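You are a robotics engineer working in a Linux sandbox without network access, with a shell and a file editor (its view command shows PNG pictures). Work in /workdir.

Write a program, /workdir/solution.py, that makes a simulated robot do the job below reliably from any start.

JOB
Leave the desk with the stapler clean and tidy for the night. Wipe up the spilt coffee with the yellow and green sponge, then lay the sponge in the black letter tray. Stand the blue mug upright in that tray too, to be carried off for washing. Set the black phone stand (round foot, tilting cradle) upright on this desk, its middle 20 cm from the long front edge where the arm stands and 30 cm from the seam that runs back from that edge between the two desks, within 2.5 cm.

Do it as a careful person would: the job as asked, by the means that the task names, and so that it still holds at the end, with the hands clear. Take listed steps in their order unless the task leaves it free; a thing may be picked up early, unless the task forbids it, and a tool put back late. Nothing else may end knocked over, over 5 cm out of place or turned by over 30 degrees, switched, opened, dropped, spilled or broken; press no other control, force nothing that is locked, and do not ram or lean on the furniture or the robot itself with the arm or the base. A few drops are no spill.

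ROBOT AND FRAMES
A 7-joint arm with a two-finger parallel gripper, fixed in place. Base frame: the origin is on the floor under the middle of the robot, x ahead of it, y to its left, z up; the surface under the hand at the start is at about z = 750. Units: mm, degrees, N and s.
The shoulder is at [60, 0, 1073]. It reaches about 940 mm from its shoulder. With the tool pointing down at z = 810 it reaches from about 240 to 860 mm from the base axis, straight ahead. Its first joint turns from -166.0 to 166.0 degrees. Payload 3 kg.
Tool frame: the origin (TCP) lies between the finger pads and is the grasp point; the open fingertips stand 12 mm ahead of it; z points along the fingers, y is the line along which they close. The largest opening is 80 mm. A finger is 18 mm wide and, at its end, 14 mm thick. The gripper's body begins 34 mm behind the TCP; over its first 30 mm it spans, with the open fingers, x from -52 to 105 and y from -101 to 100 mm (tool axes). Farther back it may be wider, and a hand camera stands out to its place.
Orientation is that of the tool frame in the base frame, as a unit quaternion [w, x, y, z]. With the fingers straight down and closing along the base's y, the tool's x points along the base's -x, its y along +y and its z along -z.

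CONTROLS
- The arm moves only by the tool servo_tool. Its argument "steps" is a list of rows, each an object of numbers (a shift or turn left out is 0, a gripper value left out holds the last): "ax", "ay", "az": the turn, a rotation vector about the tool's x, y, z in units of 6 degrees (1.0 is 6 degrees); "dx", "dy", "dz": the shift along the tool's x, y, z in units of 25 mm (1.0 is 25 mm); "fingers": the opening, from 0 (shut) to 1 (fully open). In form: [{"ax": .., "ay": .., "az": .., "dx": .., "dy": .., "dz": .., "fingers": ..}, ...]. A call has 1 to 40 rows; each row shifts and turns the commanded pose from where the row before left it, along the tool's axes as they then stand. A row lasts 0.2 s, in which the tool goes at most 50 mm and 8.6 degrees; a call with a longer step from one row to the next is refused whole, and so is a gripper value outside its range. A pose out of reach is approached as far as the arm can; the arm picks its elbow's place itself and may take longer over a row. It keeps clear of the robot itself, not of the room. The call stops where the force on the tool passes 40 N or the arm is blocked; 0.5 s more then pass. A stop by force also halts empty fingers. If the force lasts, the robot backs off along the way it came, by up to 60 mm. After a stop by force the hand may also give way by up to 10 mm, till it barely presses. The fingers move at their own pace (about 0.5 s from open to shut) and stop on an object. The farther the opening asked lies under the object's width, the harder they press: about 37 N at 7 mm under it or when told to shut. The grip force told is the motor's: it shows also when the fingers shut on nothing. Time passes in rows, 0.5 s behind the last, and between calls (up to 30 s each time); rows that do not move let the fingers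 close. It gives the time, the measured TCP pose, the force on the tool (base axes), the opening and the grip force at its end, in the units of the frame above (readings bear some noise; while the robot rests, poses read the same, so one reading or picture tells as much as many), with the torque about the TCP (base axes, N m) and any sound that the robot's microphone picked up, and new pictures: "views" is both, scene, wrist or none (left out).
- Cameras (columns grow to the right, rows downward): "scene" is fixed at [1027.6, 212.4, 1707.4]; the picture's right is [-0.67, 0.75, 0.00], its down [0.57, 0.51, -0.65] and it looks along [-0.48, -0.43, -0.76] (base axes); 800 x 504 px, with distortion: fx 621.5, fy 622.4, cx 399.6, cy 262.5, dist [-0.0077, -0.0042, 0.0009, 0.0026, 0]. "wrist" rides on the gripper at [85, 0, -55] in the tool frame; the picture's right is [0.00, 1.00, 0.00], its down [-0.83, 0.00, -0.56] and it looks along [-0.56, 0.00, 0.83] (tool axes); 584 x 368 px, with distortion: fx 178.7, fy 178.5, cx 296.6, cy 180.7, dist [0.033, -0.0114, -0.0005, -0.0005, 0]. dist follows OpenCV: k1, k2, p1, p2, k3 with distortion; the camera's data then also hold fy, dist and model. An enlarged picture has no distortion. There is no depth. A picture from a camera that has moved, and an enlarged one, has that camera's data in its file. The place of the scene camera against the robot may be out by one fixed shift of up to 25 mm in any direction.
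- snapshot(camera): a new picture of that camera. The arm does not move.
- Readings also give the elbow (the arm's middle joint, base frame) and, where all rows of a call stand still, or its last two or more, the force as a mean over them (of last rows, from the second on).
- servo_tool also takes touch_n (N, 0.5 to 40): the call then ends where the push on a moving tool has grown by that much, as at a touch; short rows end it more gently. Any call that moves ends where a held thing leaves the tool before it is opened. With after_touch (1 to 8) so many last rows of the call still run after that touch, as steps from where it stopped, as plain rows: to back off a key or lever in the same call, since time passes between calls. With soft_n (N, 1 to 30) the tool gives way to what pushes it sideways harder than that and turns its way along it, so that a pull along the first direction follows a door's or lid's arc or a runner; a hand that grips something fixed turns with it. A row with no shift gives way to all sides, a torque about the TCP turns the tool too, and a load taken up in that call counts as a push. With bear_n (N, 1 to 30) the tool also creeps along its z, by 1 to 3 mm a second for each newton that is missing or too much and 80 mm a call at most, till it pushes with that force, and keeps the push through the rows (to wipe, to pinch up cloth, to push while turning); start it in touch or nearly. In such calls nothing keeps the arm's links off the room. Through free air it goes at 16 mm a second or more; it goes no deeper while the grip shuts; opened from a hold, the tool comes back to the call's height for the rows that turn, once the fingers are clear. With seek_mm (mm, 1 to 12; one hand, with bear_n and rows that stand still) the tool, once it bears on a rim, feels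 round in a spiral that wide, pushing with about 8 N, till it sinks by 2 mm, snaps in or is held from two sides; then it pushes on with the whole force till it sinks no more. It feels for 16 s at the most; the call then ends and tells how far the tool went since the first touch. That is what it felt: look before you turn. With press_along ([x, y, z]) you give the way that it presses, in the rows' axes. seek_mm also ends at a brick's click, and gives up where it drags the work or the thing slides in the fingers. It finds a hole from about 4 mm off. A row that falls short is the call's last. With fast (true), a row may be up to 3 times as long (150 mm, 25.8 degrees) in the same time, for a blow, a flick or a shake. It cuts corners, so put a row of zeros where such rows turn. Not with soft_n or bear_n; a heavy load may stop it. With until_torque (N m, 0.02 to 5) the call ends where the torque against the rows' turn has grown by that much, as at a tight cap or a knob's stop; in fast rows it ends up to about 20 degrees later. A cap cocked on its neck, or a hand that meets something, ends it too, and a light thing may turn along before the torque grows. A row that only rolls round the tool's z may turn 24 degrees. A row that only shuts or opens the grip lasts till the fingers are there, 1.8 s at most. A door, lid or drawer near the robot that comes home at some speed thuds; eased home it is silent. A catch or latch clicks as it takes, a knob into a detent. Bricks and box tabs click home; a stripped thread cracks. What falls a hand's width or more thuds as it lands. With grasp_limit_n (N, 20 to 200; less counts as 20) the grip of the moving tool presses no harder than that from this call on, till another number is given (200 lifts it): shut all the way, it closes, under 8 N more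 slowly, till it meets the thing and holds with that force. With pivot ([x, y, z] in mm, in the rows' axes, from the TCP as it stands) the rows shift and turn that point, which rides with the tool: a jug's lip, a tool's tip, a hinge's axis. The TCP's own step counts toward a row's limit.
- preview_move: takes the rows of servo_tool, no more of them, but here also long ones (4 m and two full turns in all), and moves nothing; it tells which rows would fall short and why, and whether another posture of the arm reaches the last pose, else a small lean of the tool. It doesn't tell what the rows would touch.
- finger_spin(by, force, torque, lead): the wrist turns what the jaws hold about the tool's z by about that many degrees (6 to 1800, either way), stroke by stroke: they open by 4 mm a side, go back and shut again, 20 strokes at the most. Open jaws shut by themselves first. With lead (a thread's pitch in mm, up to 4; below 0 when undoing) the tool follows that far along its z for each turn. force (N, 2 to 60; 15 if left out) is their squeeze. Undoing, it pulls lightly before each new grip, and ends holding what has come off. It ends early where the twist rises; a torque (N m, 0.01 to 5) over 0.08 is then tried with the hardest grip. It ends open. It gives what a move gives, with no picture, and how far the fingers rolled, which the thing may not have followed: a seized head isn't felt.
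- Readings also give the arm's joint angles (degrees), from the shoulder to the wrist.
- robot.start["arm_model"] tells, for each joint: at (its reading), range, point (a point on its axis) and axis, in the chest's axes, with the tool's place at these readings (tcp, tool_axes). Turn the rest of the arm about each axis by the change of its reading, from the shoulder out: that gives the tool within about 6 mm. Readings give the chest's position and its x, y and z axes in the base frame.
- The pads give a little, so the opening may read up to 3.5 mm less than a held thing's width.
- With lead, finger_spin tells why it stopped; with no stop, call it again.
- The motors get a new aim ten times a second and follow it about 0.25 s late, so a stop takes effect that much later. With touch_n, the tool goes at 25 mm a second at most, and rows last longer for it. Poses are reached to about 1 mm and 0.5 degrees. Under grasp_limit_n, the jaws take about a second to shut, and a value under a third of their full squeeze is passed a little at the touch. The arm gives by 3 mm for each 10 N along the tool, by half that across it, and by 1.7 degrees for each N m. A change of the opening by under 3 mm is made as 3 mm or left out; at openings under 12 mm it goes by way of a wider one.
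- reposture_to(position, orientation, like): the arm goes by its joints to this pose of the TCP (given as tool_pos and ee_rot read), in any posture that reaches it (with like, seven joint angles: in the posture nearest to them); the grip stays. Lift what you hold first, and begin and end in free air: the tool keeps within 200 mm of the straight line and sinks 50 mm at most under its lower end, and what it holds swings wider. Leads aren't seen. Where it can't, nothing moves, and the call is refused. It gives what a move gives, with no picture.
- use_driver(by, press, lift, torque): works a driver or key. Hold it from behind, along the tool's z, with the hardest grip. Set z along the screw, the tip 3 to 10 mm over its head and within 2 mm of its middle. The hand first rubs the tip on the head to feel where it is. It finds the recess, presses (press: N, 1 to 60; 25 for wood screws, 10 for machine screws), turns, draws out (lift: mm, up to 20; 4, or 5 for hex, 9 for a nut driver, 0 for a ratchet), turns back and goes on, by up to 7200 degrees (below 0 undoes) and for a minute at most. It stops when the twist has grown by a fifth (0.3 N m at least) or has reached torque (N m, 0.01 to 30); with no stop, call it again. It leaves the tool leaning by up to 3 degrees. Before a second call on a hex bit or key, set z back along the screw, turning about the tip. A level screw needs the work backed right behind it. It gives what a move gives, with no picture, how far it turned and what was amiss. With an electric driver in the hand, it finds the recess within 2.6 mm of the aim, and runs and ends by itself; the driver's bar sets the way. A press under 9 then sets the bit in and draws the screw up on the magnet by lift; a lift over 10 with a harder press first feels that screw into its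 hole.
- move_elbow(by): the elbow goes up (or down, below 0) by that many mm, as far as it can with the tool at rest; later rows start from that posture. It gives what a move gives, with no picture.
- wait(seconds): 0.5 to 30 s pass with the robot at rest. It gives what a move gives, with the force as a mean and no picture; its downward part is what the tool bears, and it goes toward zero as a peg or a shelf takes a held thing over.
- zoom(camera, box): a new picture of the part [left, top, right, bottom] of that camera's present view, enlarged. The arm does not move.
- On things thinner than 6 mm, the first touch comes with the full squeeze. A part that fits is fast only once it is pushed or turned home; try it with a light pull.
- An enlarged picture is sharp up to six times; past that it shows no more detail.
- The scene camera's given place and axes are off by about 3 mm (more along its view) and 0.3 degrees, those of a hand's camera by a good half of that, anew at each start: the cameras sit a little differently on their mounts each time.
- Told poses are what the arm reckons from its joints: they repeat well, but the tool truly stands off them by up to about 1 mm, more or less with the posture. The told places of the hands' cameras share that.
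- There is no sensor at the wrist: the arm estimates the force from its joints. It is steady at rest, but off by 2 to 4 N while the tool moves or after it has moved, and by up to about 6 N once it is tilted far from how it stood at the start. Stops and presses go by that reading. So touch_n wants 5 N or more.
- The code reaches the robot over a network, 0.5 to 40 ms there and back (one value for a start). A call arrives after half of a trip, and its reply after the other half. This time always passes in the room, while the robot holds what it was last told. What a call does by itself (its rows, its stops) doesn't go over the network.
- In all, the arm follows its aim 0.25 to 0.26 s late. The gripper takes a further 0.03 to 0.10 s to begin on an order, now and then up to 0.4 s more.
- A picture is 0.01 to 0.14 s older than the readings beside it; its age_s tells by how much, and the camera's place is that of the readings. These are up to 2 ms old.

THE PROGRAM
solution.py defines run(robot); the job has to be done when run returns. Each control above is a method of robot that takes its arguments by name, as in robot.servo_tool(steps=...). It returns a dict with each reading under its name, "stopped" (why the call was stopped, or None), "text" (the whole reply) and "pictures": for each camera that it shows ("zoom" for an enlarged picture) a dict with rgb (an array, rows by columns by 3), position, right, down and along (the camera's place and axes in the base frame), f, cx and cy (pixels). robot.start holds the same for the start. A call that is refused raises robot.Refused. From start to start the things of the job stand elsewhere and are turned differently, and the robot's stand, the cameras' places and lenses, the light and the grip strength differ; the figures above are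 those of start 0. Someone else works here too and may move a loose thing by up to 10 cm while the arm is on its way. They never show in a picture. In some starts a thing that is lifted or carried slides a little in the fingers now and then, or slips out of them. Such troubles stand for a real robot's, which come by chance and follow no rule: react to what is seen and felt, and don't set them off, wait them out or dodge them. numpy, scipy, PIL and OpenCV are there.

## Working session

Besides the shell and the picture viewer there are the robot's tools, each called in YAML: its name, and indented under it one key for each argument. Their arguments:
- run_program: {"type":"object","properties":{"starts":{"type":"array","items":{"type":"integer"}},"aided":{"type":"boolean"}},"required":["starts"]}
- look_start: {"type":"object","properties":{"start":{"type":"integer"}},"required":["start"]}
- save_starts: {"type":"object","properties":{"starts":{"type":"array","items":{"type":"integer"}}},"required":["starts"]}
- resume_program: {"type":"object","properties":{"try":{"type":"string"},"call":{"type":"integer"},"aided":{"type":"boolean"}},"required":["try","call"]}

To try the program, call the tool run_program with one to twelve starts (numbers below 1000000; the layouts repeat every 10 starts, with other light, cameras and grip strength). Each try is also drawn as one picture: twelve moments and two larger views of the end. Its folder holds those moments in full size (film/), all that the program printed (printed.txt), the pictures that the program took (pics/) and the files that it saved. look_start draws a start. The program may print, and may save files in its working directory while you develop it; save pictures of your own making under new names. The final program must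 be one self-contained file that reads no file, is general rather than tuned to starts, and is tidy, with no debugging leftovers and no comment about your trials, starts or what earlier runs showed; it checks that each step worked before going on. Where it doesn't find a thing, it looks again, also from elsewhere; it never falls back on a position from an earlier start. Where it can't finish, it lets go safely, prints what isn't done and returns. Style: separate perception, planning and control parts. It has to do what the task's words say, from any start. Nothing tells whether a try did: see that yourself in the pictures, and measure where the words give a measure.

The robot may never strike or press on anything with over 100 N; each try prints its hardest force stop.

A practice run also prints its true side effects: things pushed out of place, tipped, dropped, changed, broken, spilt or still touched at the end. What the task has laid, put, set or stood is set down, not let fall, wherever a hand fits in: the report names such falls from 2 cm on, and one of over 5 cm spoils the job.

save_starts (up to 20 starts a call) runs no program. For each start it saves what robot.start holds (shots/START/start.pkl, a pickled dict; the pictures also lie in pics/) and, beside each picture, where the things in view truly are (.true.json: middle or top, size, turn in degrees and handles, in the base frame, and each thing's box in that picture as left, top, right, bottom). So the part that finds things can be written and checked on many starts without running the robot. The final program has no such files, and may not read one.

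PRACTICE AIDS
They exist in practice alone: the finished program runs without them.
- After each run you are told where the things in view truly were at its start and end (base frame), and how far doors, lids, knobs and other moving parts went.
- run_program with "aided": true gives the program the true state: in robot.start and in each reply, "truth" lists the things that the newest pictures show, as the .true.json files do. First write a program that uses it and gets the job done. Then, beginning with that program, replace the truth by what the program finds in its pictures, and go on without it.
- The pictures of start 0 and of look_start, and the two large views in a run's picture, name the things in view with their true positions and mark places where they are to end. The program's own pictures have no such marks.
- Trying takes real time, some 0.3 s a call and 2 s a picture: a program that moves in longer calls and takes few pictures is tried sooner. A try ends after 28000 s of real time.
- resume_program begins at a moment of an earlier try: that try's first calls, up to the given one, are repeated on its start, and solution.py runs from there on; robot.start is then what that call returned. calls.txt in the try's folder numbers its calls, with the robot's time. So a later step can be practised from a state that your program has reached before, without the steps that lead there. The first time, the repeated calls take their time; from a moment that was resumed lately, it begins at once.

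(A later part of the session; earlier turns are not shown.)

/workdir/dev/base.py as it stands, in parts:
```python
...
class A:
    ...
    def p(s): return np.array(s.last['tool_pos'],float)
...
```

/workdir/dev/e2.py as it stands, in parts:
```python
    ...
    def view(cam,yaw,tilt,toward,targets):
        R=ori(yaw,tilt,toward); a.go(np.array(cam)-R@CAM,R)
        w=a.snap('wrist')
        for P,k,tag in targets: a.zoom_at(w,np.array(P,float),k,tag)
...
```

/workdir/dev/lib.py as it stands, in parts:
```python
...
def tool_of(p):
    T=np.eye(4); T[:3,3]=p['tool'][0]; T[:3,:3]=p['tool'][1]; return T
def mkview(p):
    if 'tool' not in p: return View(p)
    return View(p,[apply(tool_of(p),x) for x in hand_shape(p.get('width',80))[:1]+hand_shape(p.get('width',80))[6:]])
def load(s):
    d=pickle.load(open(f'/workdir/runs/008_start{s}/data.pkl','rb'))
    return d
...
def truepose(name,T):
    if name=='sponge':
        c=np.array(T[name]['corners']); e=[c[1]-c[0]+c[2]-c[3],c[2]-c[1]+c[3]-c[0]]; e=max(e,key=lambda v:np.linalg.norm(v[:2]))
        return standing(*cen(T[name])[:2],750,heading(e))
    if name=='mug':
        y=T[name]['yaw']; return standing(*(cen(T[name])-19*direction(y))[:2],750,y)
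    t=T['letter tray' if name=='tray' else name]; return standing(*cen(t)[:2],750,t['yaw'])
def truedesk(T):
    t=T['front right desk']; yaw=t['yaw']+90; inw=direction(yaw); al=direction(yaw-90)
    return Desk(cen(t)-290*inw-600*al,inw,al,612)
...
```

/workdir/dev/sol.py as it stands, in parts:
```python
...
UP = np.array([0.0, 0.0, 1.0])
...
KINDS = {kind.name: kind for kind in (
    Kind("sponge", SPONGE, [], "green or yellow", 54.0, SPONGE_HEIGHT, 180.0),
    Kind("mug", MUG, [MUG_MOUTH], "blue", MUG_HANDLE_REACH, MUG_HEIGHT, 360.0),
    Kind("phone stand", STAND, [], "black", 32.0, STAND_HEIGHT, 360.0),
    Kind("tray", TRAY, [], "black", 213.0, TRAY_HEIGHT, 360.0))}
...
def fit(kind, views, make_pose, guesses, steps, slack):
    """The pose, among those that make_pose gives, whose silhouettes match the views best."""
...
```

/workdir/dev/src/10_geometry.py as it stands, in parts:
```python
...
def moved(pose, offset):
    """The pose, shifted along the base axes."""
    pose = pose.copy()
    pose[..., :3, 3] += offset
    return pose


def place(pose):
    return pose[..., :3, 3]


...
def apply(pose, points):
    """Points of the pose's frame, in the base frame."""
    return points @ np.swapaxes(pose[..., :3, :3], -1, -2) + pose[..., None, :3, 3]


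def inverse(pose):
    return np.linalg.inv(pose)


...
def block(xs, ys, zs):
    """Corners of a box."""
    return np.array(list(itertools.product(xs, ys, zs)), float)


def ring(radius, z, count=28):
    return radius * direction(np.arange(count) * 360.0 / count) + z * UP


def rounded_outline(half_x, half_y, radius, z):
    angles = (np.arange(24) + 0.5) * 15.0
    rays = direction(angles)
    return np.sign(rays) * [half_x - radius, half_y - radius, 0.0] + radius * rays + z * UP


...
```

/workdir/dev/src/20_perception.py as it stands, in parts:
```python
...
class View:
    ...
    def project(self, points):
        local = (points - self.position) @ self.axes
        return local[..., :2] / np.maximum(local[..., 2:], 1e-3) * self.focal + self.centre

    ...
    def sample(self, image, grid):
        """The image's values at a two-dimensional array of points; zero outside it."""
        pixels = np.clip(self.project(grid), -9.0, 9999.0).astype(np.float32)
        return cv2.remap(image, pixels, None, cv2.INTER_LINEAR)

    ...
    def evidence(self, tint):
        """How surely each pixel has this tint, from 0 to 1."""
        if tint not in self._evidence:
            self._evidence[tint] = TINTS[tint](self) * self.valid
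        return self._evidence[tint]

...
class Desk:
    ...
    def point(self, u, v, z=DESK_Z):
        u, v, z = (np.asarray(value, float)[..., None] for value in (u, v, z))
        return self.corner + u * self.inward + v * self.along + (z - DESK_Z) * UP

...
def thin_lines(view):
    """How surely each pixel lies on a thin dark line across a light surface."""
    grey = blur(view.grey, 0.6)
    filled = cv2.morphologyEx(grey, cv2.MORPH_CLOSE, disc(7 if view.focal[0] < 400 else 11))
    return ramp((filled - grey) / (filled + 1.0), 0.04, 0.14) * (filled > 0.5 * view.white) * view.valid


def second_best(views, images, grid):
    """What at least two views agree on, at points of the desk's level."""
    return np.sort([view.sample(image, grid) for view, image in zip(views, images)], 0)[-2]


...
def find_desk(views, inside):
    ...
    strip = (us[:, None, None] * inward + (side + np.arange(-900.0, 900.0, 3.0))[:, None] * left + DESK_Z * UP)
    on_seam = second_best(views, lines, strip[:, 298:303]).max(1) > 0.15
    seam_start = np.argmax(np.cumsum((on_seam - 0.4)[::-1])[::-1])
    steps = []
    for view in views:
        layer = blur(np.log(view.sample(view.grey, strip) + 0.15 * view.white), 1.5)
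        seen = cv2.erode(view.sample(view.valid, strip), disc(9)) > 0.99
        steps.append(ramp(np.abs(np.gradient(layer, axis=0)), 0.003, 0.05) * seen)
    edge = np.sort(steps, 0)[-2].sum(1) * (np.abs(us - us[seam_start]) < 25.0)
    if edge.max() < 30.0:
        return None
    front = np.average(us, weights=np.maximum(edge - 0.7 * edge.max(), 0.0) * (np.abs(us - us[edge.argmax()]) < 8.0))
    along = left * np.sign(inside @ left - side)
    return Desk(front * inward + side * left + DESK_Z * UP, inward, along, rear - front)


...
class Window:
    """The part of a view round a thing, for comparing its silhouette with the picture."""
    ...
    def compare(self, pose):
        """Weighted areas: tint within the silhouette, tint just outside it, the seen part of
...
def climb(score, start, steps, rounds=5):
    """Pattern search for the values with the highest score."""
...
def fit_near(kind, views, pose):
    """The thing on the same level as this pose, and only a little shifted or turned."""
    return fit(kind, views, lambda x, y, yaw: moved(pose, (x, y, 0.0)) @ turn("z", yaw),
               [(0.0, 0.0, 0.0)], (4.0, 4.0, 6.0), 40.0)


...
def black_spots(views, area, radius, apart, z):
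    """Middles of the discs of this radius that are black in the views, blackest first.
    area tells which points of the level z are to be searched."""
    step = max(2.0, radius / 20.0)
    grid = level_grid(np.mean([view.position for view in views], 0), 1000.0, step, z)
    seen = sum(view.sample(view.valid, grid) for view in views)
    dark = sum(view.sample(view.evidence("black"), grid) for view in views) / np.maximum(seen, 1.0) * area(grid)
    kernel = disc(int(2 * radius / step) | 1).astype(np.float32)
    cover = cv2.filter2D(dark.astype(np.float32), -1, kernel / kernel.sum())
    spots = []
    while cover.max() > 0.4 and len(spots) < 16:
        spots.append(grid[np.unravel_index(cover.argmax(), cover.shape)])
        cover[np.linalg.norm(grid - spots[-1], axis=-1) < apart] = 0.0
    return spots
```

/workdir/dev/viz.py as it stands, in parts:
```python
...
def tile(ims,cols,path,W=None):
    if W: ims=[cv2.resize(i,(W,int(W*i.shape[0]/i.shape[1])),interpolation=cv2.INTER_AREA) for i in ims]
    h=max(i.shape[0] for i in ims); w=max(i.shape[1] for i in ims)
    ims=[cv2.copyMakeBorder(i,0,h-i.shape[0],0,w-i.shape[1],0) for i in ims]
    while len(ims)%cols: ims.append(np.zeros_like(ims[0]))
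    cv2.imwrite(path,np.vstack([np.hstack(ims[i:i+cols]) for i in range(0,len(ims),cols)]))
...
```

View /workdir/dev/t.png

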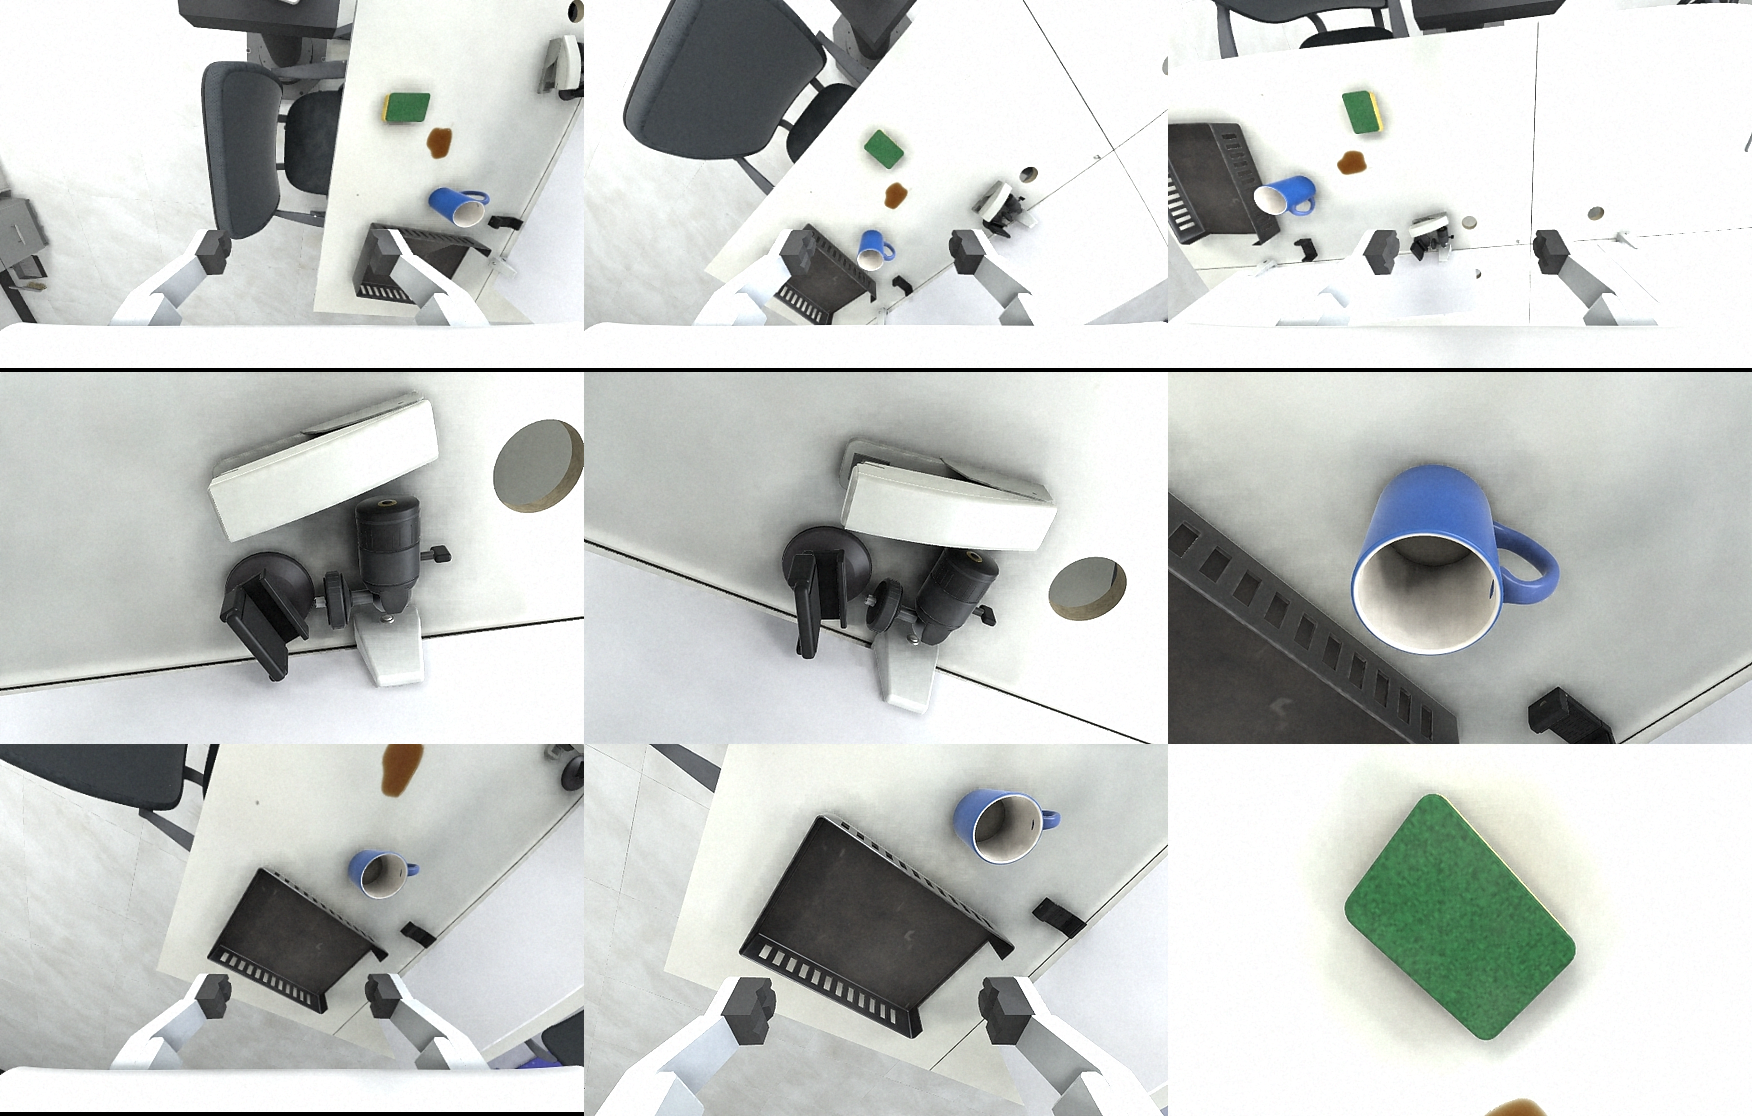

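```bash
cd /workdir/dev; cat > t2.py <<'E'
from lib import *
ims=[]
for s in map(int,sys.argv[1:]):
    d=load(s); T=d['truth']; TD=truedesk(T)
    V=[mkview(p) for p in d['shots'] if p['tag']=='survey']
    u,v=np.meshgrid(np.arange(-200,900,3.),np.arange(-600,1200,3.),indexing='ij'); G=TD.point(u,v)
    L=[x.sample(thin_lines(x),G) for x in V]
    ims.append((np.stack(L,-1)*255).astype(np.uint8))
    ims.append(np.clip(V[2].sample(V[2].colour*V[2].valid[...,None],G)[...,::-1]*170/V[2].white,0,255).astype(np.uint8))
viz.tile(ims,2,'t.png')
E
python t2.py 20 23 24
```

```text
(no output)
```

View /workdir/dev/t.png

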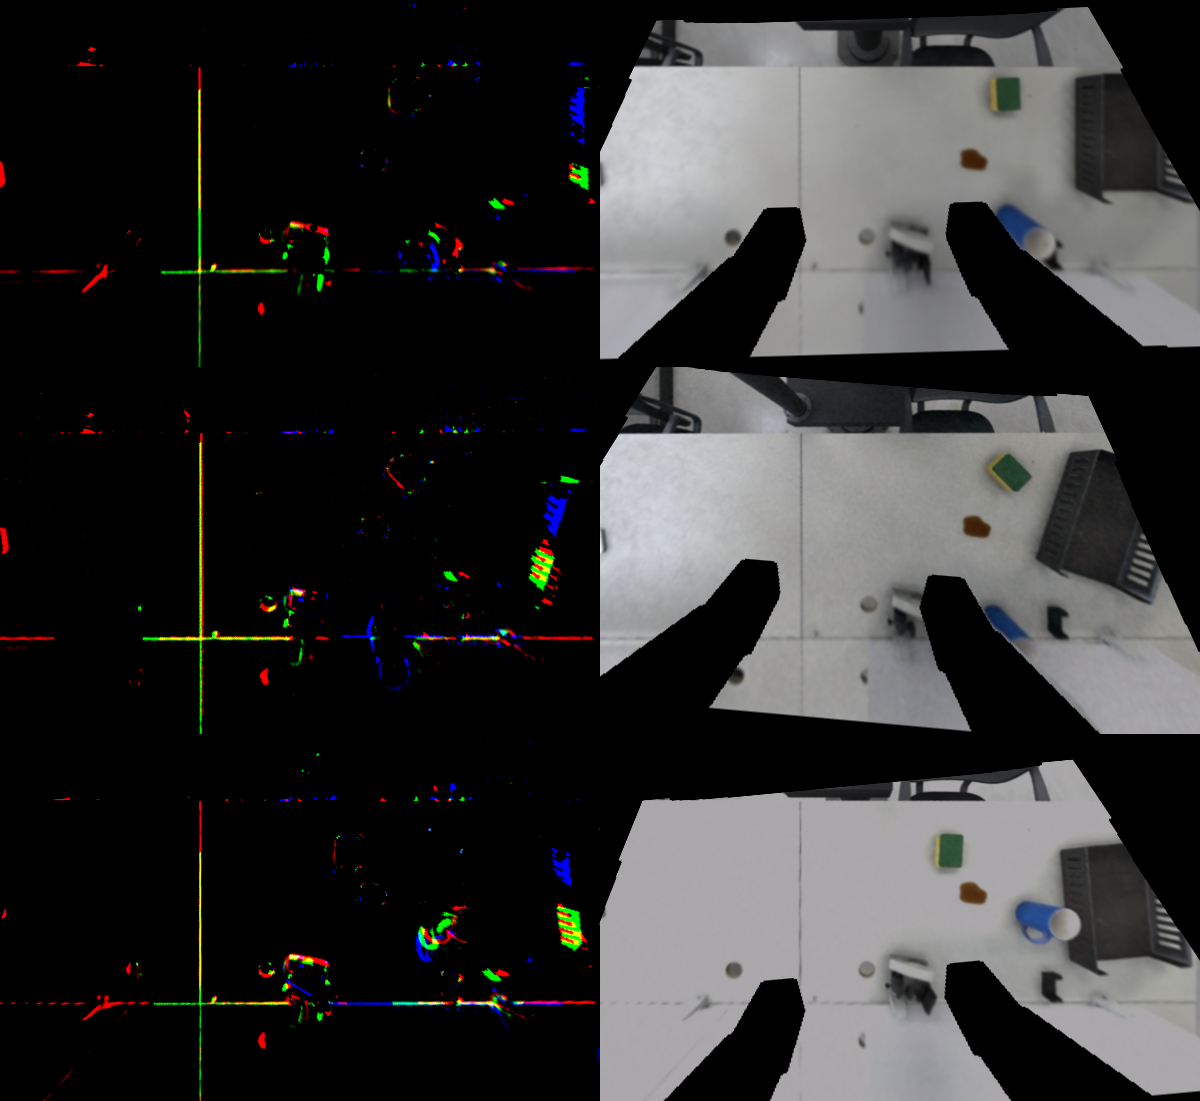

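```bash
cd /workdir/dev; python - <<'E'
import re
p='src/20_perception.py'; s=open(p).read()
s=s.replace('''def second_best(views, images, grid):
    """What at least two views agree on, at points of the desk's level."""
    return np.sort([view.sample(image, grid) for view, image in zip(views, images)], 0)[-2]
''','''def blend(views, images, grid):
    """Mean of the images at the grid's points, over the views that see each point."""
    seen = sum(view.sample(view.valid, grid) for view in views)
    return sum(view.sample(image, grid) for view, image in zip(views, images)) / np.maximum(seen, 1.0)
''')
s=s.replace('second_best(','blend(')
s=s.replace("edge = np.sort(steps, 0)[-2].sum(1) *","edge = np.mean(steps, 0).sum(1) *").replace("if edge.max() < 30.0","if edge.max() < 10.0")
s=s.replace('''    seen = sum(view.sample(view.valid, grid) for view in views)
    dark = sum(view.sample(view.evidence("black"), grid) for view in views) / np.maximum(seen, 1.0) * area(grid)
''','''    dark = blend(views, [view.evidence("black") for view in views], grid) * area(grid)
''')
open(p,'w').write(s)
E
python t1.py
```

```text
20 n patches [1, 1] desk [-1.71 -3.54] yaw -0.09 depth 614.0 goal [197.82 296.77] t 0.7 0.9
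    sponge 1 err [-1.12  2.55] yaw 181.1 match 0.92 seen 1.00 t 0.1
    mug 1 err [1.  0.5] yaw -0.1 match 0.82 seen 1.00 t 0.2
    tray 1 err [ 0.78 -3.33] yaw 0.4 match 0.89 seen 1.00 t 0.3
    phone stand 16 err [-3.26  1.33] yaw 128.1 match 0.81 seen 1.00 t 1.3
21 n patches [1, 1] desk [-4.07 -3.63] yaw -0.07 depth 612.3 goal [195.55 296.63] t 0.7 0.9
    sponge 1 err [-4.48 -4.47] yaw 179.8 match 0.92 seen 1.00 t 0.1
    mug 1 err [-3.1  -2.84] yaw 0.9 match 0.86 seen 1.00 t 0.2
    tray 1 err [-1.54 -0.16] yaw 0.0 match 0.94 seen 1.00 t 0.3
    phone stand 16 err [ 0.91 -3.09] yaw -1.1 match 0.83 seen 1.00 t 1.3
22 n patches [1, 1] desk [-5.87 -0.09] yaw 0.02 depth 611.8 goal [194.25 299.83] t 0.6 0.7
    sponge 1 err [-5.97  3.38] yaw 179.7 match 0.92 seen 1.00 t 0.1
    mug 1 err [-5.75  0.27] yaw 0.0 match 0.85 seen 1.00 t 0.2
    tray 1 err [-5.46  1.19] yaw -0.2 match 0.92 seen 1.00 t 0.2
    phone stand 16 err [-3.71 -2.26] yaw -0.2 match 0.90 seen 1.00 t 1.3
23 n patches [1, 1] desk [-3.02  2.15] yaw -0.03 depth 615.1 goal [196.8  302.27] t 0.7 0.8
    sponge 1 err [-3.67 -2.46] yaw 179.9 match 0.91 seen 1.00 t 0.1
    mug 1 err [ 0.05 -1.78] yaw -0.5 match 0.87 seen 1.00 t 0.2
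    tray 1 err [ 4.92 -1.02] yaw 0.8 match 0.92 seen 1.00 t 0.2
    phone stand 16 err [4.78 0.63] yaw 139.5 match 0.78 seen 1.00 t 1.0
24 n patches [1, 1] desk [-1.5   0.09] yaw -0.03 depth 607.6 goal [198.36 300.19] t 0.5 0.7
    sponge 1 err [-1.91  2.01] yaw -0.3 match 0.94 seen 1.00 t 0.1
    mug 1 err [0.35 1.77] yaw 0.0 match 0.81 seen 1.00 t 0.2
    tray 1 err [-0.7  -3.18] yaw 0.1 match 0.89 seen 1.00 t 0.3
    phone stand 16 err [-2.28  1.45] yaw 1.2 match 0.86 seen 1.00 t 1.2
25 n patches [1, 1] desk [-2.49  2.37] yaw -0.09 depth 612.6 goal [197.06 302.68] t 0.6 0.7
    sponge 1 err [-1.62 -1.83] yaw 179.8 match 0.92 seen 1.00 t 0.1
    mug 1 err [ 2.93 -1.27] yaw 116.2 match 0.81 seen 1.00 t 0.2
    tray 1 err [ 5.75 -0.03] yaw 0.2 match 0.89 seen 0.99 t 0.3
    phone stand 16 err [3.48 0.4 ] yaw 1.5 match 0.90 seen 1.00 t 1.2
26 n patches [1, 1] desk [-3.35  2.59] yaw -0.11 depth 607.6 goal [196.05 302.98] t 0.6 0.7
    sponge 1 err [ 1.2  -3.54] yaw 179.4 match 0.93 seen 1.00 t 0.1
    mug 1 err [ 1.04 -1.71] yaw 0.1 match 0.83 seen 1.00 t 0.2
    tray 1 err [ 1.68 -3.19] yaw 179.8 match 0.88 seen 1.00 t 0.2
    phone stand 16 err [ 0.74 -4.57] yaw -0.4 match 0.89 seen 1.00 t 1.1
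27 n patches [1, 1] desk [-3.42  1.94] yaw 0.01 depth 613.4 goal [196.65 301.89] t 0.6 0.8
    sponge 1 err [ 0.71 -5.03] yaw 182.1 match 0.91 seen 1.00 t 0.1
    mug 1 err [ 2.17 -2.59] yaw 1.0 match 0.82 seen 1.00 t 0.2
    tray 1 err [3.79 0.66] yaw 0.2 match 0.90 seen 0.99 t 0.2
    phone stand 16 err [ 1.14 -3.3 ] yaw 1.5 match 0.90 seen 1.00 t 1.1
28 n patches [1, 1] desk [-3.9   0.48] yaw -0.14 depth 606.3 goal [195.37 300.97] t 0.6 0.7
    sponge 1 err [-4.06  1.99] yaw 0.2 match 0.93 seen 1.00 t 0.1
    mug 1 err [-3.08 -0.56] yaw 0.6 match 0.82 seen 1.00 t 0.2
    tray 1 err [-4.25  0.28] yaw 0.5 match 0.93 seen 1.00 t 0.3
    phone stand 16 err [-2.83 -3.43] yaw -2.0 match 0.86 seen 1.00 t 1.1
29 n patches [1, 1] desk [-2.2  -1.26] yaw -0.21 depth 606.8 goal [196.67 299.49] t 0.6 0.8
    sponge 1 err [-1.4   3.99] yaw 180.3 match 0.92 seen 1.00 t 0.1
    mug 1 err [-0.91  1.3 ] yaw -1.1 match 0.85 seen 1.00 t 0.2
    tray 1 err [ 1.31 -3.31] yaw -0.7 match 0.88 seen 0.99 t 0.3
    phone stand 16 err [-3.58  1.9 ] yaw 0.4 match 0.91 seen 1.00 t 1.1
```

```bash
cd /workdir/dev; cat > t3.py <<'E'
from lib import *
from scipy.optimize import least_squares
allr=[]
for s in range(20,30):
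    d=load(s); T=d['truth']; obs=[]
    for p in d['shots']:
        v=mkview(p)
        for n in('sponge','mug','phone stand'):
            K=KINDS[n]; P=truepose(n,T)
            if n=='phone stand' and p['tag']!='stand': continue
            r=fit_near(K,[v],P)
            if r.seen>0.97 and r.match>0.75:
                c=place(P)+UP*K.height/2; e=place(r.pose)+UP*K.height/2
                obs.append((v,c,v.project(e),p['tag'],n))
    def res(x,pr=True):
        out=[]
        for v,c,px,_,_ in obs:
            A=v.axes@Rotation.from_rotvec(np.radians(x[3:6])).as_matrix(); l=(c-v.position-v.axes@x[:3])@A
            out+=list((l[:2]/l[2]-(px-v.centre)/v.focal)*l[2])
        return np.r_[out,x[:3]/10,x[3:]/1]
    x=least_squares(res,np.zeros(6),loss='soft_l1').x; allr.append(x)
    print(s,len(obs),x,'rms %.2f -> %.2f'%(res(np.zeros(6)).std(),res(x).std()))
    if s==22:
        for o,r0,r1 in zip(obs,res(np.zeros(6)).reshape(-1,2),res(x).reshape(-1,2)): print('   ',o[3],o[4],o[2].round(),r0,r1)
print(np.mean(allr,0),np.std(allr,0))
p=d['shots'][-2]; t=tool_of(p); print(apply(inverse(t),np.array([p['position']])), t[:3,:3].T@np.array(p['along']), {k:p[k] for k in ('f','fy','cx','cy','dist')}); p=d['shots'][-1]; print({k:p.get(k) for k in ('f','fy','cx','cy','dist','box')},p['along']-d['shots'][-2]['along'],p['rgb'].shape)
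E
python t3.py
```

```text
20 13 [ 0.23  0.21  0.48 -0.04 -0.15 -0.13] rms 1.73 -> 1.29
21 16 [-0.7   3.15  3.49 -0.1  -0.04 -0.1 ] rms 3.13 -> 0.85
22 16 [2.1  5.9  1.32 0.24 0.04 0.08] rms 1.93 -> 1.05
    survey sponge [386. 124.] [3.9  5.68] [1.56 1.22]
    survey mug [500. 199.] [1.29 5.28] [0.24 0.78]
    survey sponge [281. 152.] [2.81 4.4 ] [0.18 0.43]
    survey mug [322. 268.] [1.44 2.03] [-0.3  -0.38]
    survey sponge [177. 102.] [1.67 3.84] [-1.48 -0.08]
    survey mug [149. 233.] [4.22 3.48] [0.11 1.12]
    stand_wide mug [136. 138.] [5.04 4.49] [ 1.57 -0.17]
    stand phone stand [264. 239.] [1.76 3.89] [-0.68 -0.8 ]
    stand phone stand [234. 215.] [1.74 3.59] [-0.73 -0.98]
    mug_wide mug [298. 174.] [3.21 4.29] [ 0.88 -0.29]
    mug mug [297. 205.] [2.66 3.96] [ 0.33 -0.62]
    tray_wide mug [478. 173.] [0.9  4.61] [-0.48 -0.26]
    tray sponge [411. -44.] [2.63 0.36] [-0.06 -4.54]
    tray mug [570. 211.] [1.16 4.77] [-0.23 -0.1 ]
    sponge_wide sponge [295.  98.] [2.79 6.19] [0.34 0.99]
    sponge sponge [288. 171.] [1.88 7.15] [-0.56  1.94]
23 19 [0.84 3.31 3.66 0.33 0.21 0.04] rms 1.98 -> 1.16
24 14 [-0.67  1.65 -0.25 -0.04 -0.08  0.14] rms 1.80 -> 1.07
25 17 [ 2.54 -0.31  1.34 -0.08  0.08 -0.21] rms 1.78 -> 0.80
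26 18 [ 1.78  1.65 -1.4  -0.13  0.06 -0.05] rms 1.79 -> 1.24
27 17 [ 1.78  3.04  2.55  0.26  0.18 -0.02] rms 1.98 -> 1.11
28 17 [ 1.98  2.31 -0.94 -0.22  0.02  0.18] rms 1.70 -> 0.82
29 15 [-1.44  2.42 -0.42 -0.07  0.16  0.13] rms 1.91 -> 1.19
[0.84 2.33 0.98 0.01 0.05 0.01] [1.33 1.65 1.71 0.18 0.11 0.12]
[[ 86.01  -0.03 -54.91]] [-0.56  0.    0.83] {'f': 178.7, 'fy': 178.5, 'cx': 296.6, 'cy': 180.7, 'dist': array([ 0.03, -0.01, -0.  , -0.  ,  0.  ])}
{'f': 542.8, 'fy': None, 'cx': 293.6, 'cy': 421.6, 'dist': None, 'box': [np.float64(198.65060595010624), np.float64(40.71929178066292), np.float64(393.3172726167729), np.float64(163.38595844732959)]} [-0.  0.  0.] (372, 584, 3)
```

View /workdir/dev/t.png

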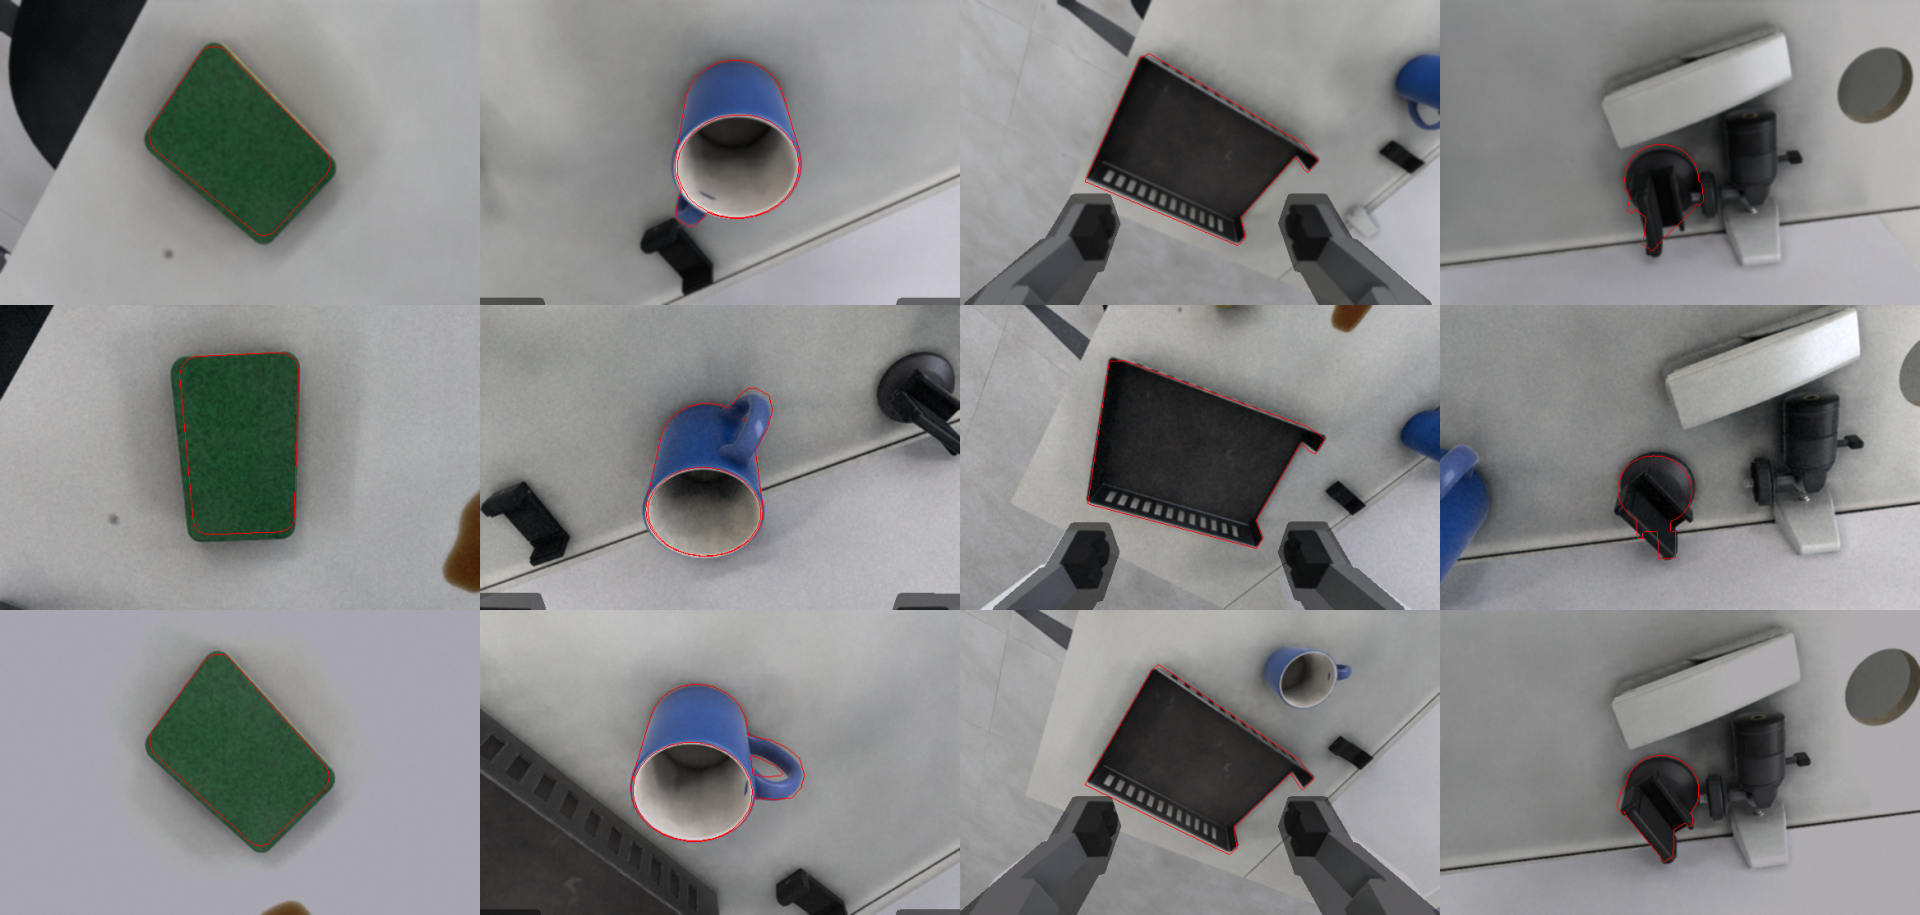

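```bash
cd /workdir/dev; cat > t4.py <<'E'
from lib import *
D={s:load(s) for s in range(20,30)}
def sponge(L,W,H,r): return [np.vstack([rounded_outline(L/2,W/2,r,z) for z in (0.5,H)])],[]
def mug(R,H,rm,t,wy,*line):
    line=np.array(line).reshape(-1,2)
    P=[np.vstack([ring(R-2,0.5),ring(R,4.0),ring(R,H-1)])]
    P+=[np.vstack([block((x-t,x+t),(-wy,wy),(z-t,z+t)) for x,z in e]) for e in zip(line,line[1:])]
    return P,[ring(rm,H)]
def tray(hx,hy,H,fl,stub,w):
    T=[block((-hx,hx),(-hy,hy),(0,fl)),block((-hx,hx),(hy-w,hy),(0,H))]
    T+=[block((s*(hx-w),s*hx),(-hy,hy),(0,H)) for s in(-1,1)]+[block((s*stub,s*hx),(-hy,-hy+w),(0,H)) for s in(-1,1)]
    return T,[]
def stand(R,fz,r2,z2,hw,y0,y1,H,sz0,sz1,ly0,ly1,lz,jx0,jx1,jy0,jy1,jz0,jz1):
    return [np.vstack([ring(R,0.5),ring(R,fz),ring(r2,z2)]),np.vstack([ring(7.,5.,8),ring(7.,22.,8)]),block((-hw,hw),(y0,y1),(sz0,H)),block((-hw,hw),(ly0,y1),(sz0,sz1)),block((-hw,hw),(ly0,ly1),(sz0,lz)),block((jx0,jx1),(jy0,jy1),(jz0,jz1)),block((-jx1,-jx0),(jy0,jy1),(jz0,jz1))],[]
cfg={'sponge':(sponge,[92,63,32,8],['sponge','sponge_wide','survey']),
 'mug':(mug,[39,95,37,3.5,5.5,38,76,50,78,63,73,71,60,71,46,64,32,52,22,38,18],['mug','tray','stand_wide']),
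 'tray':(tray,[124,169,64,6,98,3],['tray','tray_wide','survey']),
 'phone stand':(stand,[28.5,4,15,11,22.5,4.4,11.8,62.5,20,25.5,-12.5,-8.9,34.3,21.5,26.6,8.8,15.8,27,55],['stand'])}
n=sys.argv[1]; f,x,tags=cfg[n]; x=np.array(x,float)
obs=[(mkview(p),truepose(n,d['truth'])) for d in D.values() for p in d['shots'] if p['tag'] in tags]
for it in range(3):
    K=KINDS[n]._replace(parts=f(*x)[0],holes=f(*x)[1]); W=[]
    for v,P in obs:
        r=fit(K,[v],lambda a,b:moved(P,(a,b,0)),[(0,0)],(3,3),40)
        if r.seen>0.9 and r.match>0.6: W.append((Window(v,K,place(r.pose),30),r.pose,r.match))
    print(len(W),'mean match %.3f'%np.mean([w[2] for w in W]))
    def sc(x):
        K2=K._replace(parts=f(*x)[0],holes=f(*x)[1]); t=0
        for w,P,_ in W:
            w.kind=K2; a=w.compare(P); t+=2*a[0]-a[2]
        return t
    _,x=climb(sc,x,np.full(len(x),1.0),2); print(x)
E
(python t4.py sponge; python t4.py tray) > o1.txt & (python t4.py mug; python t4.py "phone stand") > o2.txt; wait; cat o1.txt o2.txt
```

```text
50 mean match 0.948
[92.  63.  32.5  8. ]
50 mean match 0.948
[92.  63.  32.5  8. ]
50 mean match 0.948
[92.  63.  32.5  8. ]
31 mean match 0.935
[123. 169.  63.   8. 100.   0.]
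31 mean match 0.938
[123.  169.   63.    9.   99.5   0. ]
31 mean match 0.938
[123.  169.   63.    9.   99.5   0. ]
37 mean match 0.847
[38.  95.  38.   1.5  5.5 37.5 69.5 49.5 82.  65.  74.  72.  60.  70.  45.  63.  32.5 52.  21.  38.5 14. ]
37 mean match 0.920
[38.  95.  38.   1.5  5.5 37.5 70.5 50.5 82.  64.5 74.5 72.5 59.5 70.  45.5 63.  33.  52.5 21.5 38.5 14.5]
37 mean match 0.920
[37.5 95.  38.   1.5  5.5 37.5 71.  50.5 82.  64.5 74.5 72.5 59.5 69.5 44.5 63.  33.  52.5 21.5 37.  13.5]
20 mean match 0.896
[ 29.    4.   15.   11.   23.5   3.9  11.8  62.5  22.5  25.  -12.5  -8.9  33.3  22.5  26.1   7.8  15.3  23.5  56. ]
20 mean match 0.899
[ 29.    4.   15.   11.   23.5   3.9  11.8  62.5  22.   26.  -12.5  -8.9  33.3  22.   26.1   7.3  15.3  25.5  56. ]
20 mean match 0.898
[ 29.    4.   15.   11.   23.5   3.9  11.8  62.5  21.   26.  -12.5  -8.9  33.3  22.   26.1   7.3  15.3  25.5  55.5]
```

```bash
cd /workdir/dev; python - <<'E'
from lib import *
for s in range(30,40):
    st=pickle.load(open(f'../shots/{s}/start.pkl','rb'))
    print(s,st['tool_pos'],np.round(st['ee_rot'],2),st['chest position'],st['joint angles'],np.array(st['arm_model']['point'])[:2].tolist() if isinstance(st['arm_model'],dict) and 'point' in st['arm_model'] else '')
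print(st['arm_model']); print(st.keys())
E
cat e5.py | head -60; cat ../runs/007_start12/calls.txt | head -20
```

```text
30 [535.6, -120.6, 1051.1] [0. 0. 1. 0.] [-0.1, -0.1, 1073.0] [22.3, -10.4, -35.4, 131.3, -7.1, 57.4, -8.8] [[60.0, 0.0, 0.0], [60.0, 0.0, 0.0]]
31 [292.9, 421.6, 1049.2] [-0.  0.  1.  0.] [-0.1, -0.0, 1073.1] [60.9, -9.8, 0.1, 133.2, 0.2, 56.6, 61.1] [[60.0, 0.0, 0.0], [60.0, 0.0, 0.0]]
32 [416.1, 62.6, 1010.5] [0. 0. 1. 0.] [0.0, 0.1, 1073.1] [10.1, -28.7, -0.2, 156.9, -0.1, 51.8, 10.1] [[60.0, 0.0, 0.0], [60.0, 0.0, 0.0]]
33 [133.6, 408.4, 1038.1] [0. 0. 1. 0.] [0.1, 0.1, 1072.8] [78.1, -20.8, 1.6, 145.8, 0.7, 55.0, 79.2] [[60.0, 0.0, 0.0], [60.0, 0.0, 0.0]]
34 [206.1, -330.2, 1084.6] [ 0. -0.  1.  0.] [-0.0, -0.0, 1072.9] [-62.9, -34.3, -2.9, 149.5, -1.9, 64.8, -64.6] [[60.0, 0.0, 0.0], [60.0, 0.0, 0.0]]
35 [128.8, 355.4, 993.3] [0. 0. 1. 0.] [0.0, -0.1, 1073.1] [77.7, -26.8, 1.4, 158.1, 0.9, 48.7, 78.4] [[60.0, 0.0, 0.0], [60.0, 0.0, 0.0]]
36 [466.6, 202.8, 1083.2] [0. 0. 1. 0.] [0.0, -0.1, 1072.9] [26.3, -16.5, 0.2, 134.8, 0.1, 61.7, 26.5] [[60.0, 0.0, 0.0], [60.0, 0.0, 0.0]]
37 [425.2, 132.4, 1001.7] [0. 0. 1. 0.] [0.0, -0.1, 1073.1] [18.0, -22.4, 1.9, 153.1, 1.0, 49.3, 19.1] [[60.0, 0.0, 0.0], [60.0, 0.0, 0.0]]
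38 [336.4, -349.6, 1045.4] [0. 0. 1. 0.] [0.1, 0.0, 1072.9] [9.7, -29.9, -57.4, 138.5, -28.4, 61.9, -29.5] [[60.0, 0.0, 0.0], [60.0, 0.0, 0.0]]
39 [41.9, -504.5, 1081.3] [0. 0. 1. 0.] [0.1, -0.2, 1073.1] [-88.6, -7.7, -3.3, 125.9, -0.5, 61.8, -91.6] [[60.0, 0.0, 0.0], [60.0, 0.0, 0.0]]
{'at': [-88.62, -7.66, -3.31, 125.87, -0.5, 61.82, -91.64], 'range': [[-164.0, 164.0], [-99.0, 99.0], [-164.0, 164.0], [6.0, 174.0], [-164.0, 164.0], [-33.0, 179.0], [-209.0, 119.0]], 'point': [[60.0, 0.0, 0.0], [60.0, 0.0, 0.0], [59.0, 42.1, 313.2], [56.2, -39.6, 324.2], [44.6, -416.8, 215.3], [44.6, -416.8, 215.3], [42.0, -504.7, 108.3]], 'axis': [[0.0, 0.0, 1.0], [0.9997, 0.0242, 0.0], [-0.0032, 0.1333, 0.9911], [0.9994, -0.033, 0.0077], [-0.0255, -0.8808, -0.4728], [0.9996, -0.0289, 0.0], [0.0001, 0.0006, -1.0]], 'slides': [False, False, False, False, False, False, False], 'tcp': [42.0, -504.6, 8.3], 'tool_axes': [[-1.0, 0.0003, -0.0001], [0.0003, 1.0, 0.0006], [0.0001, 0.0006, -1.0]]}
dict_keys(['stopped', 'text', 'clock', 'tool_pos', 'ee_rot', 'wrist_force', 'ft_torque', 'width', 'finger_force', 'joint angles', 'elbow', 'chest position', 'chest axes', 'pictures', 'arm_model'])
def run(robot):
    a=A(robot)
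    P=np.array([530,-320,772.]); R=ori(-90)
    a.go(a.p+[0,0,60],R,mm=20)
    def look():
        a.go(P+[0,-70,140],R)
        w=a.snap('wrist',''); a.zoom_at(w,P-[0,0,22],2.,'w')
    look()
    for k in range(7):
        s=1 if k%2 else -1
        a.go(P+[-80*s,0,30],R); a.go(P+[-80*s,0,-4],R,mm=8)
        a.go(P+[80*s,0,-4],R,mm=15)
        a.go(a.p+[0,0,40],R)
        look()
    a.save()
1 3.1 s servo_tool
2 4.6 s servo_tool
3 4.7 s snapshot
4 8.3 s servo_tool
5 8.3 s snapshot
6 9.3 s servo_tool
7 10.0 s servo_tool
8 10.7 s servo_tool
9 11.6 s servo_tool
10 12.6 s servo_tool
11 14.0 s servo_tool
12 14.0 s snapshot
13 14.0 s zoom
14 14.0 s snapshot
15 15.3 s servo_tool
16 15.3 s snapshot
17 16.5 s servo_tool
18 18.1 s servo_tool
19 18.1 s snapshot
20 18.1 s zoom
```

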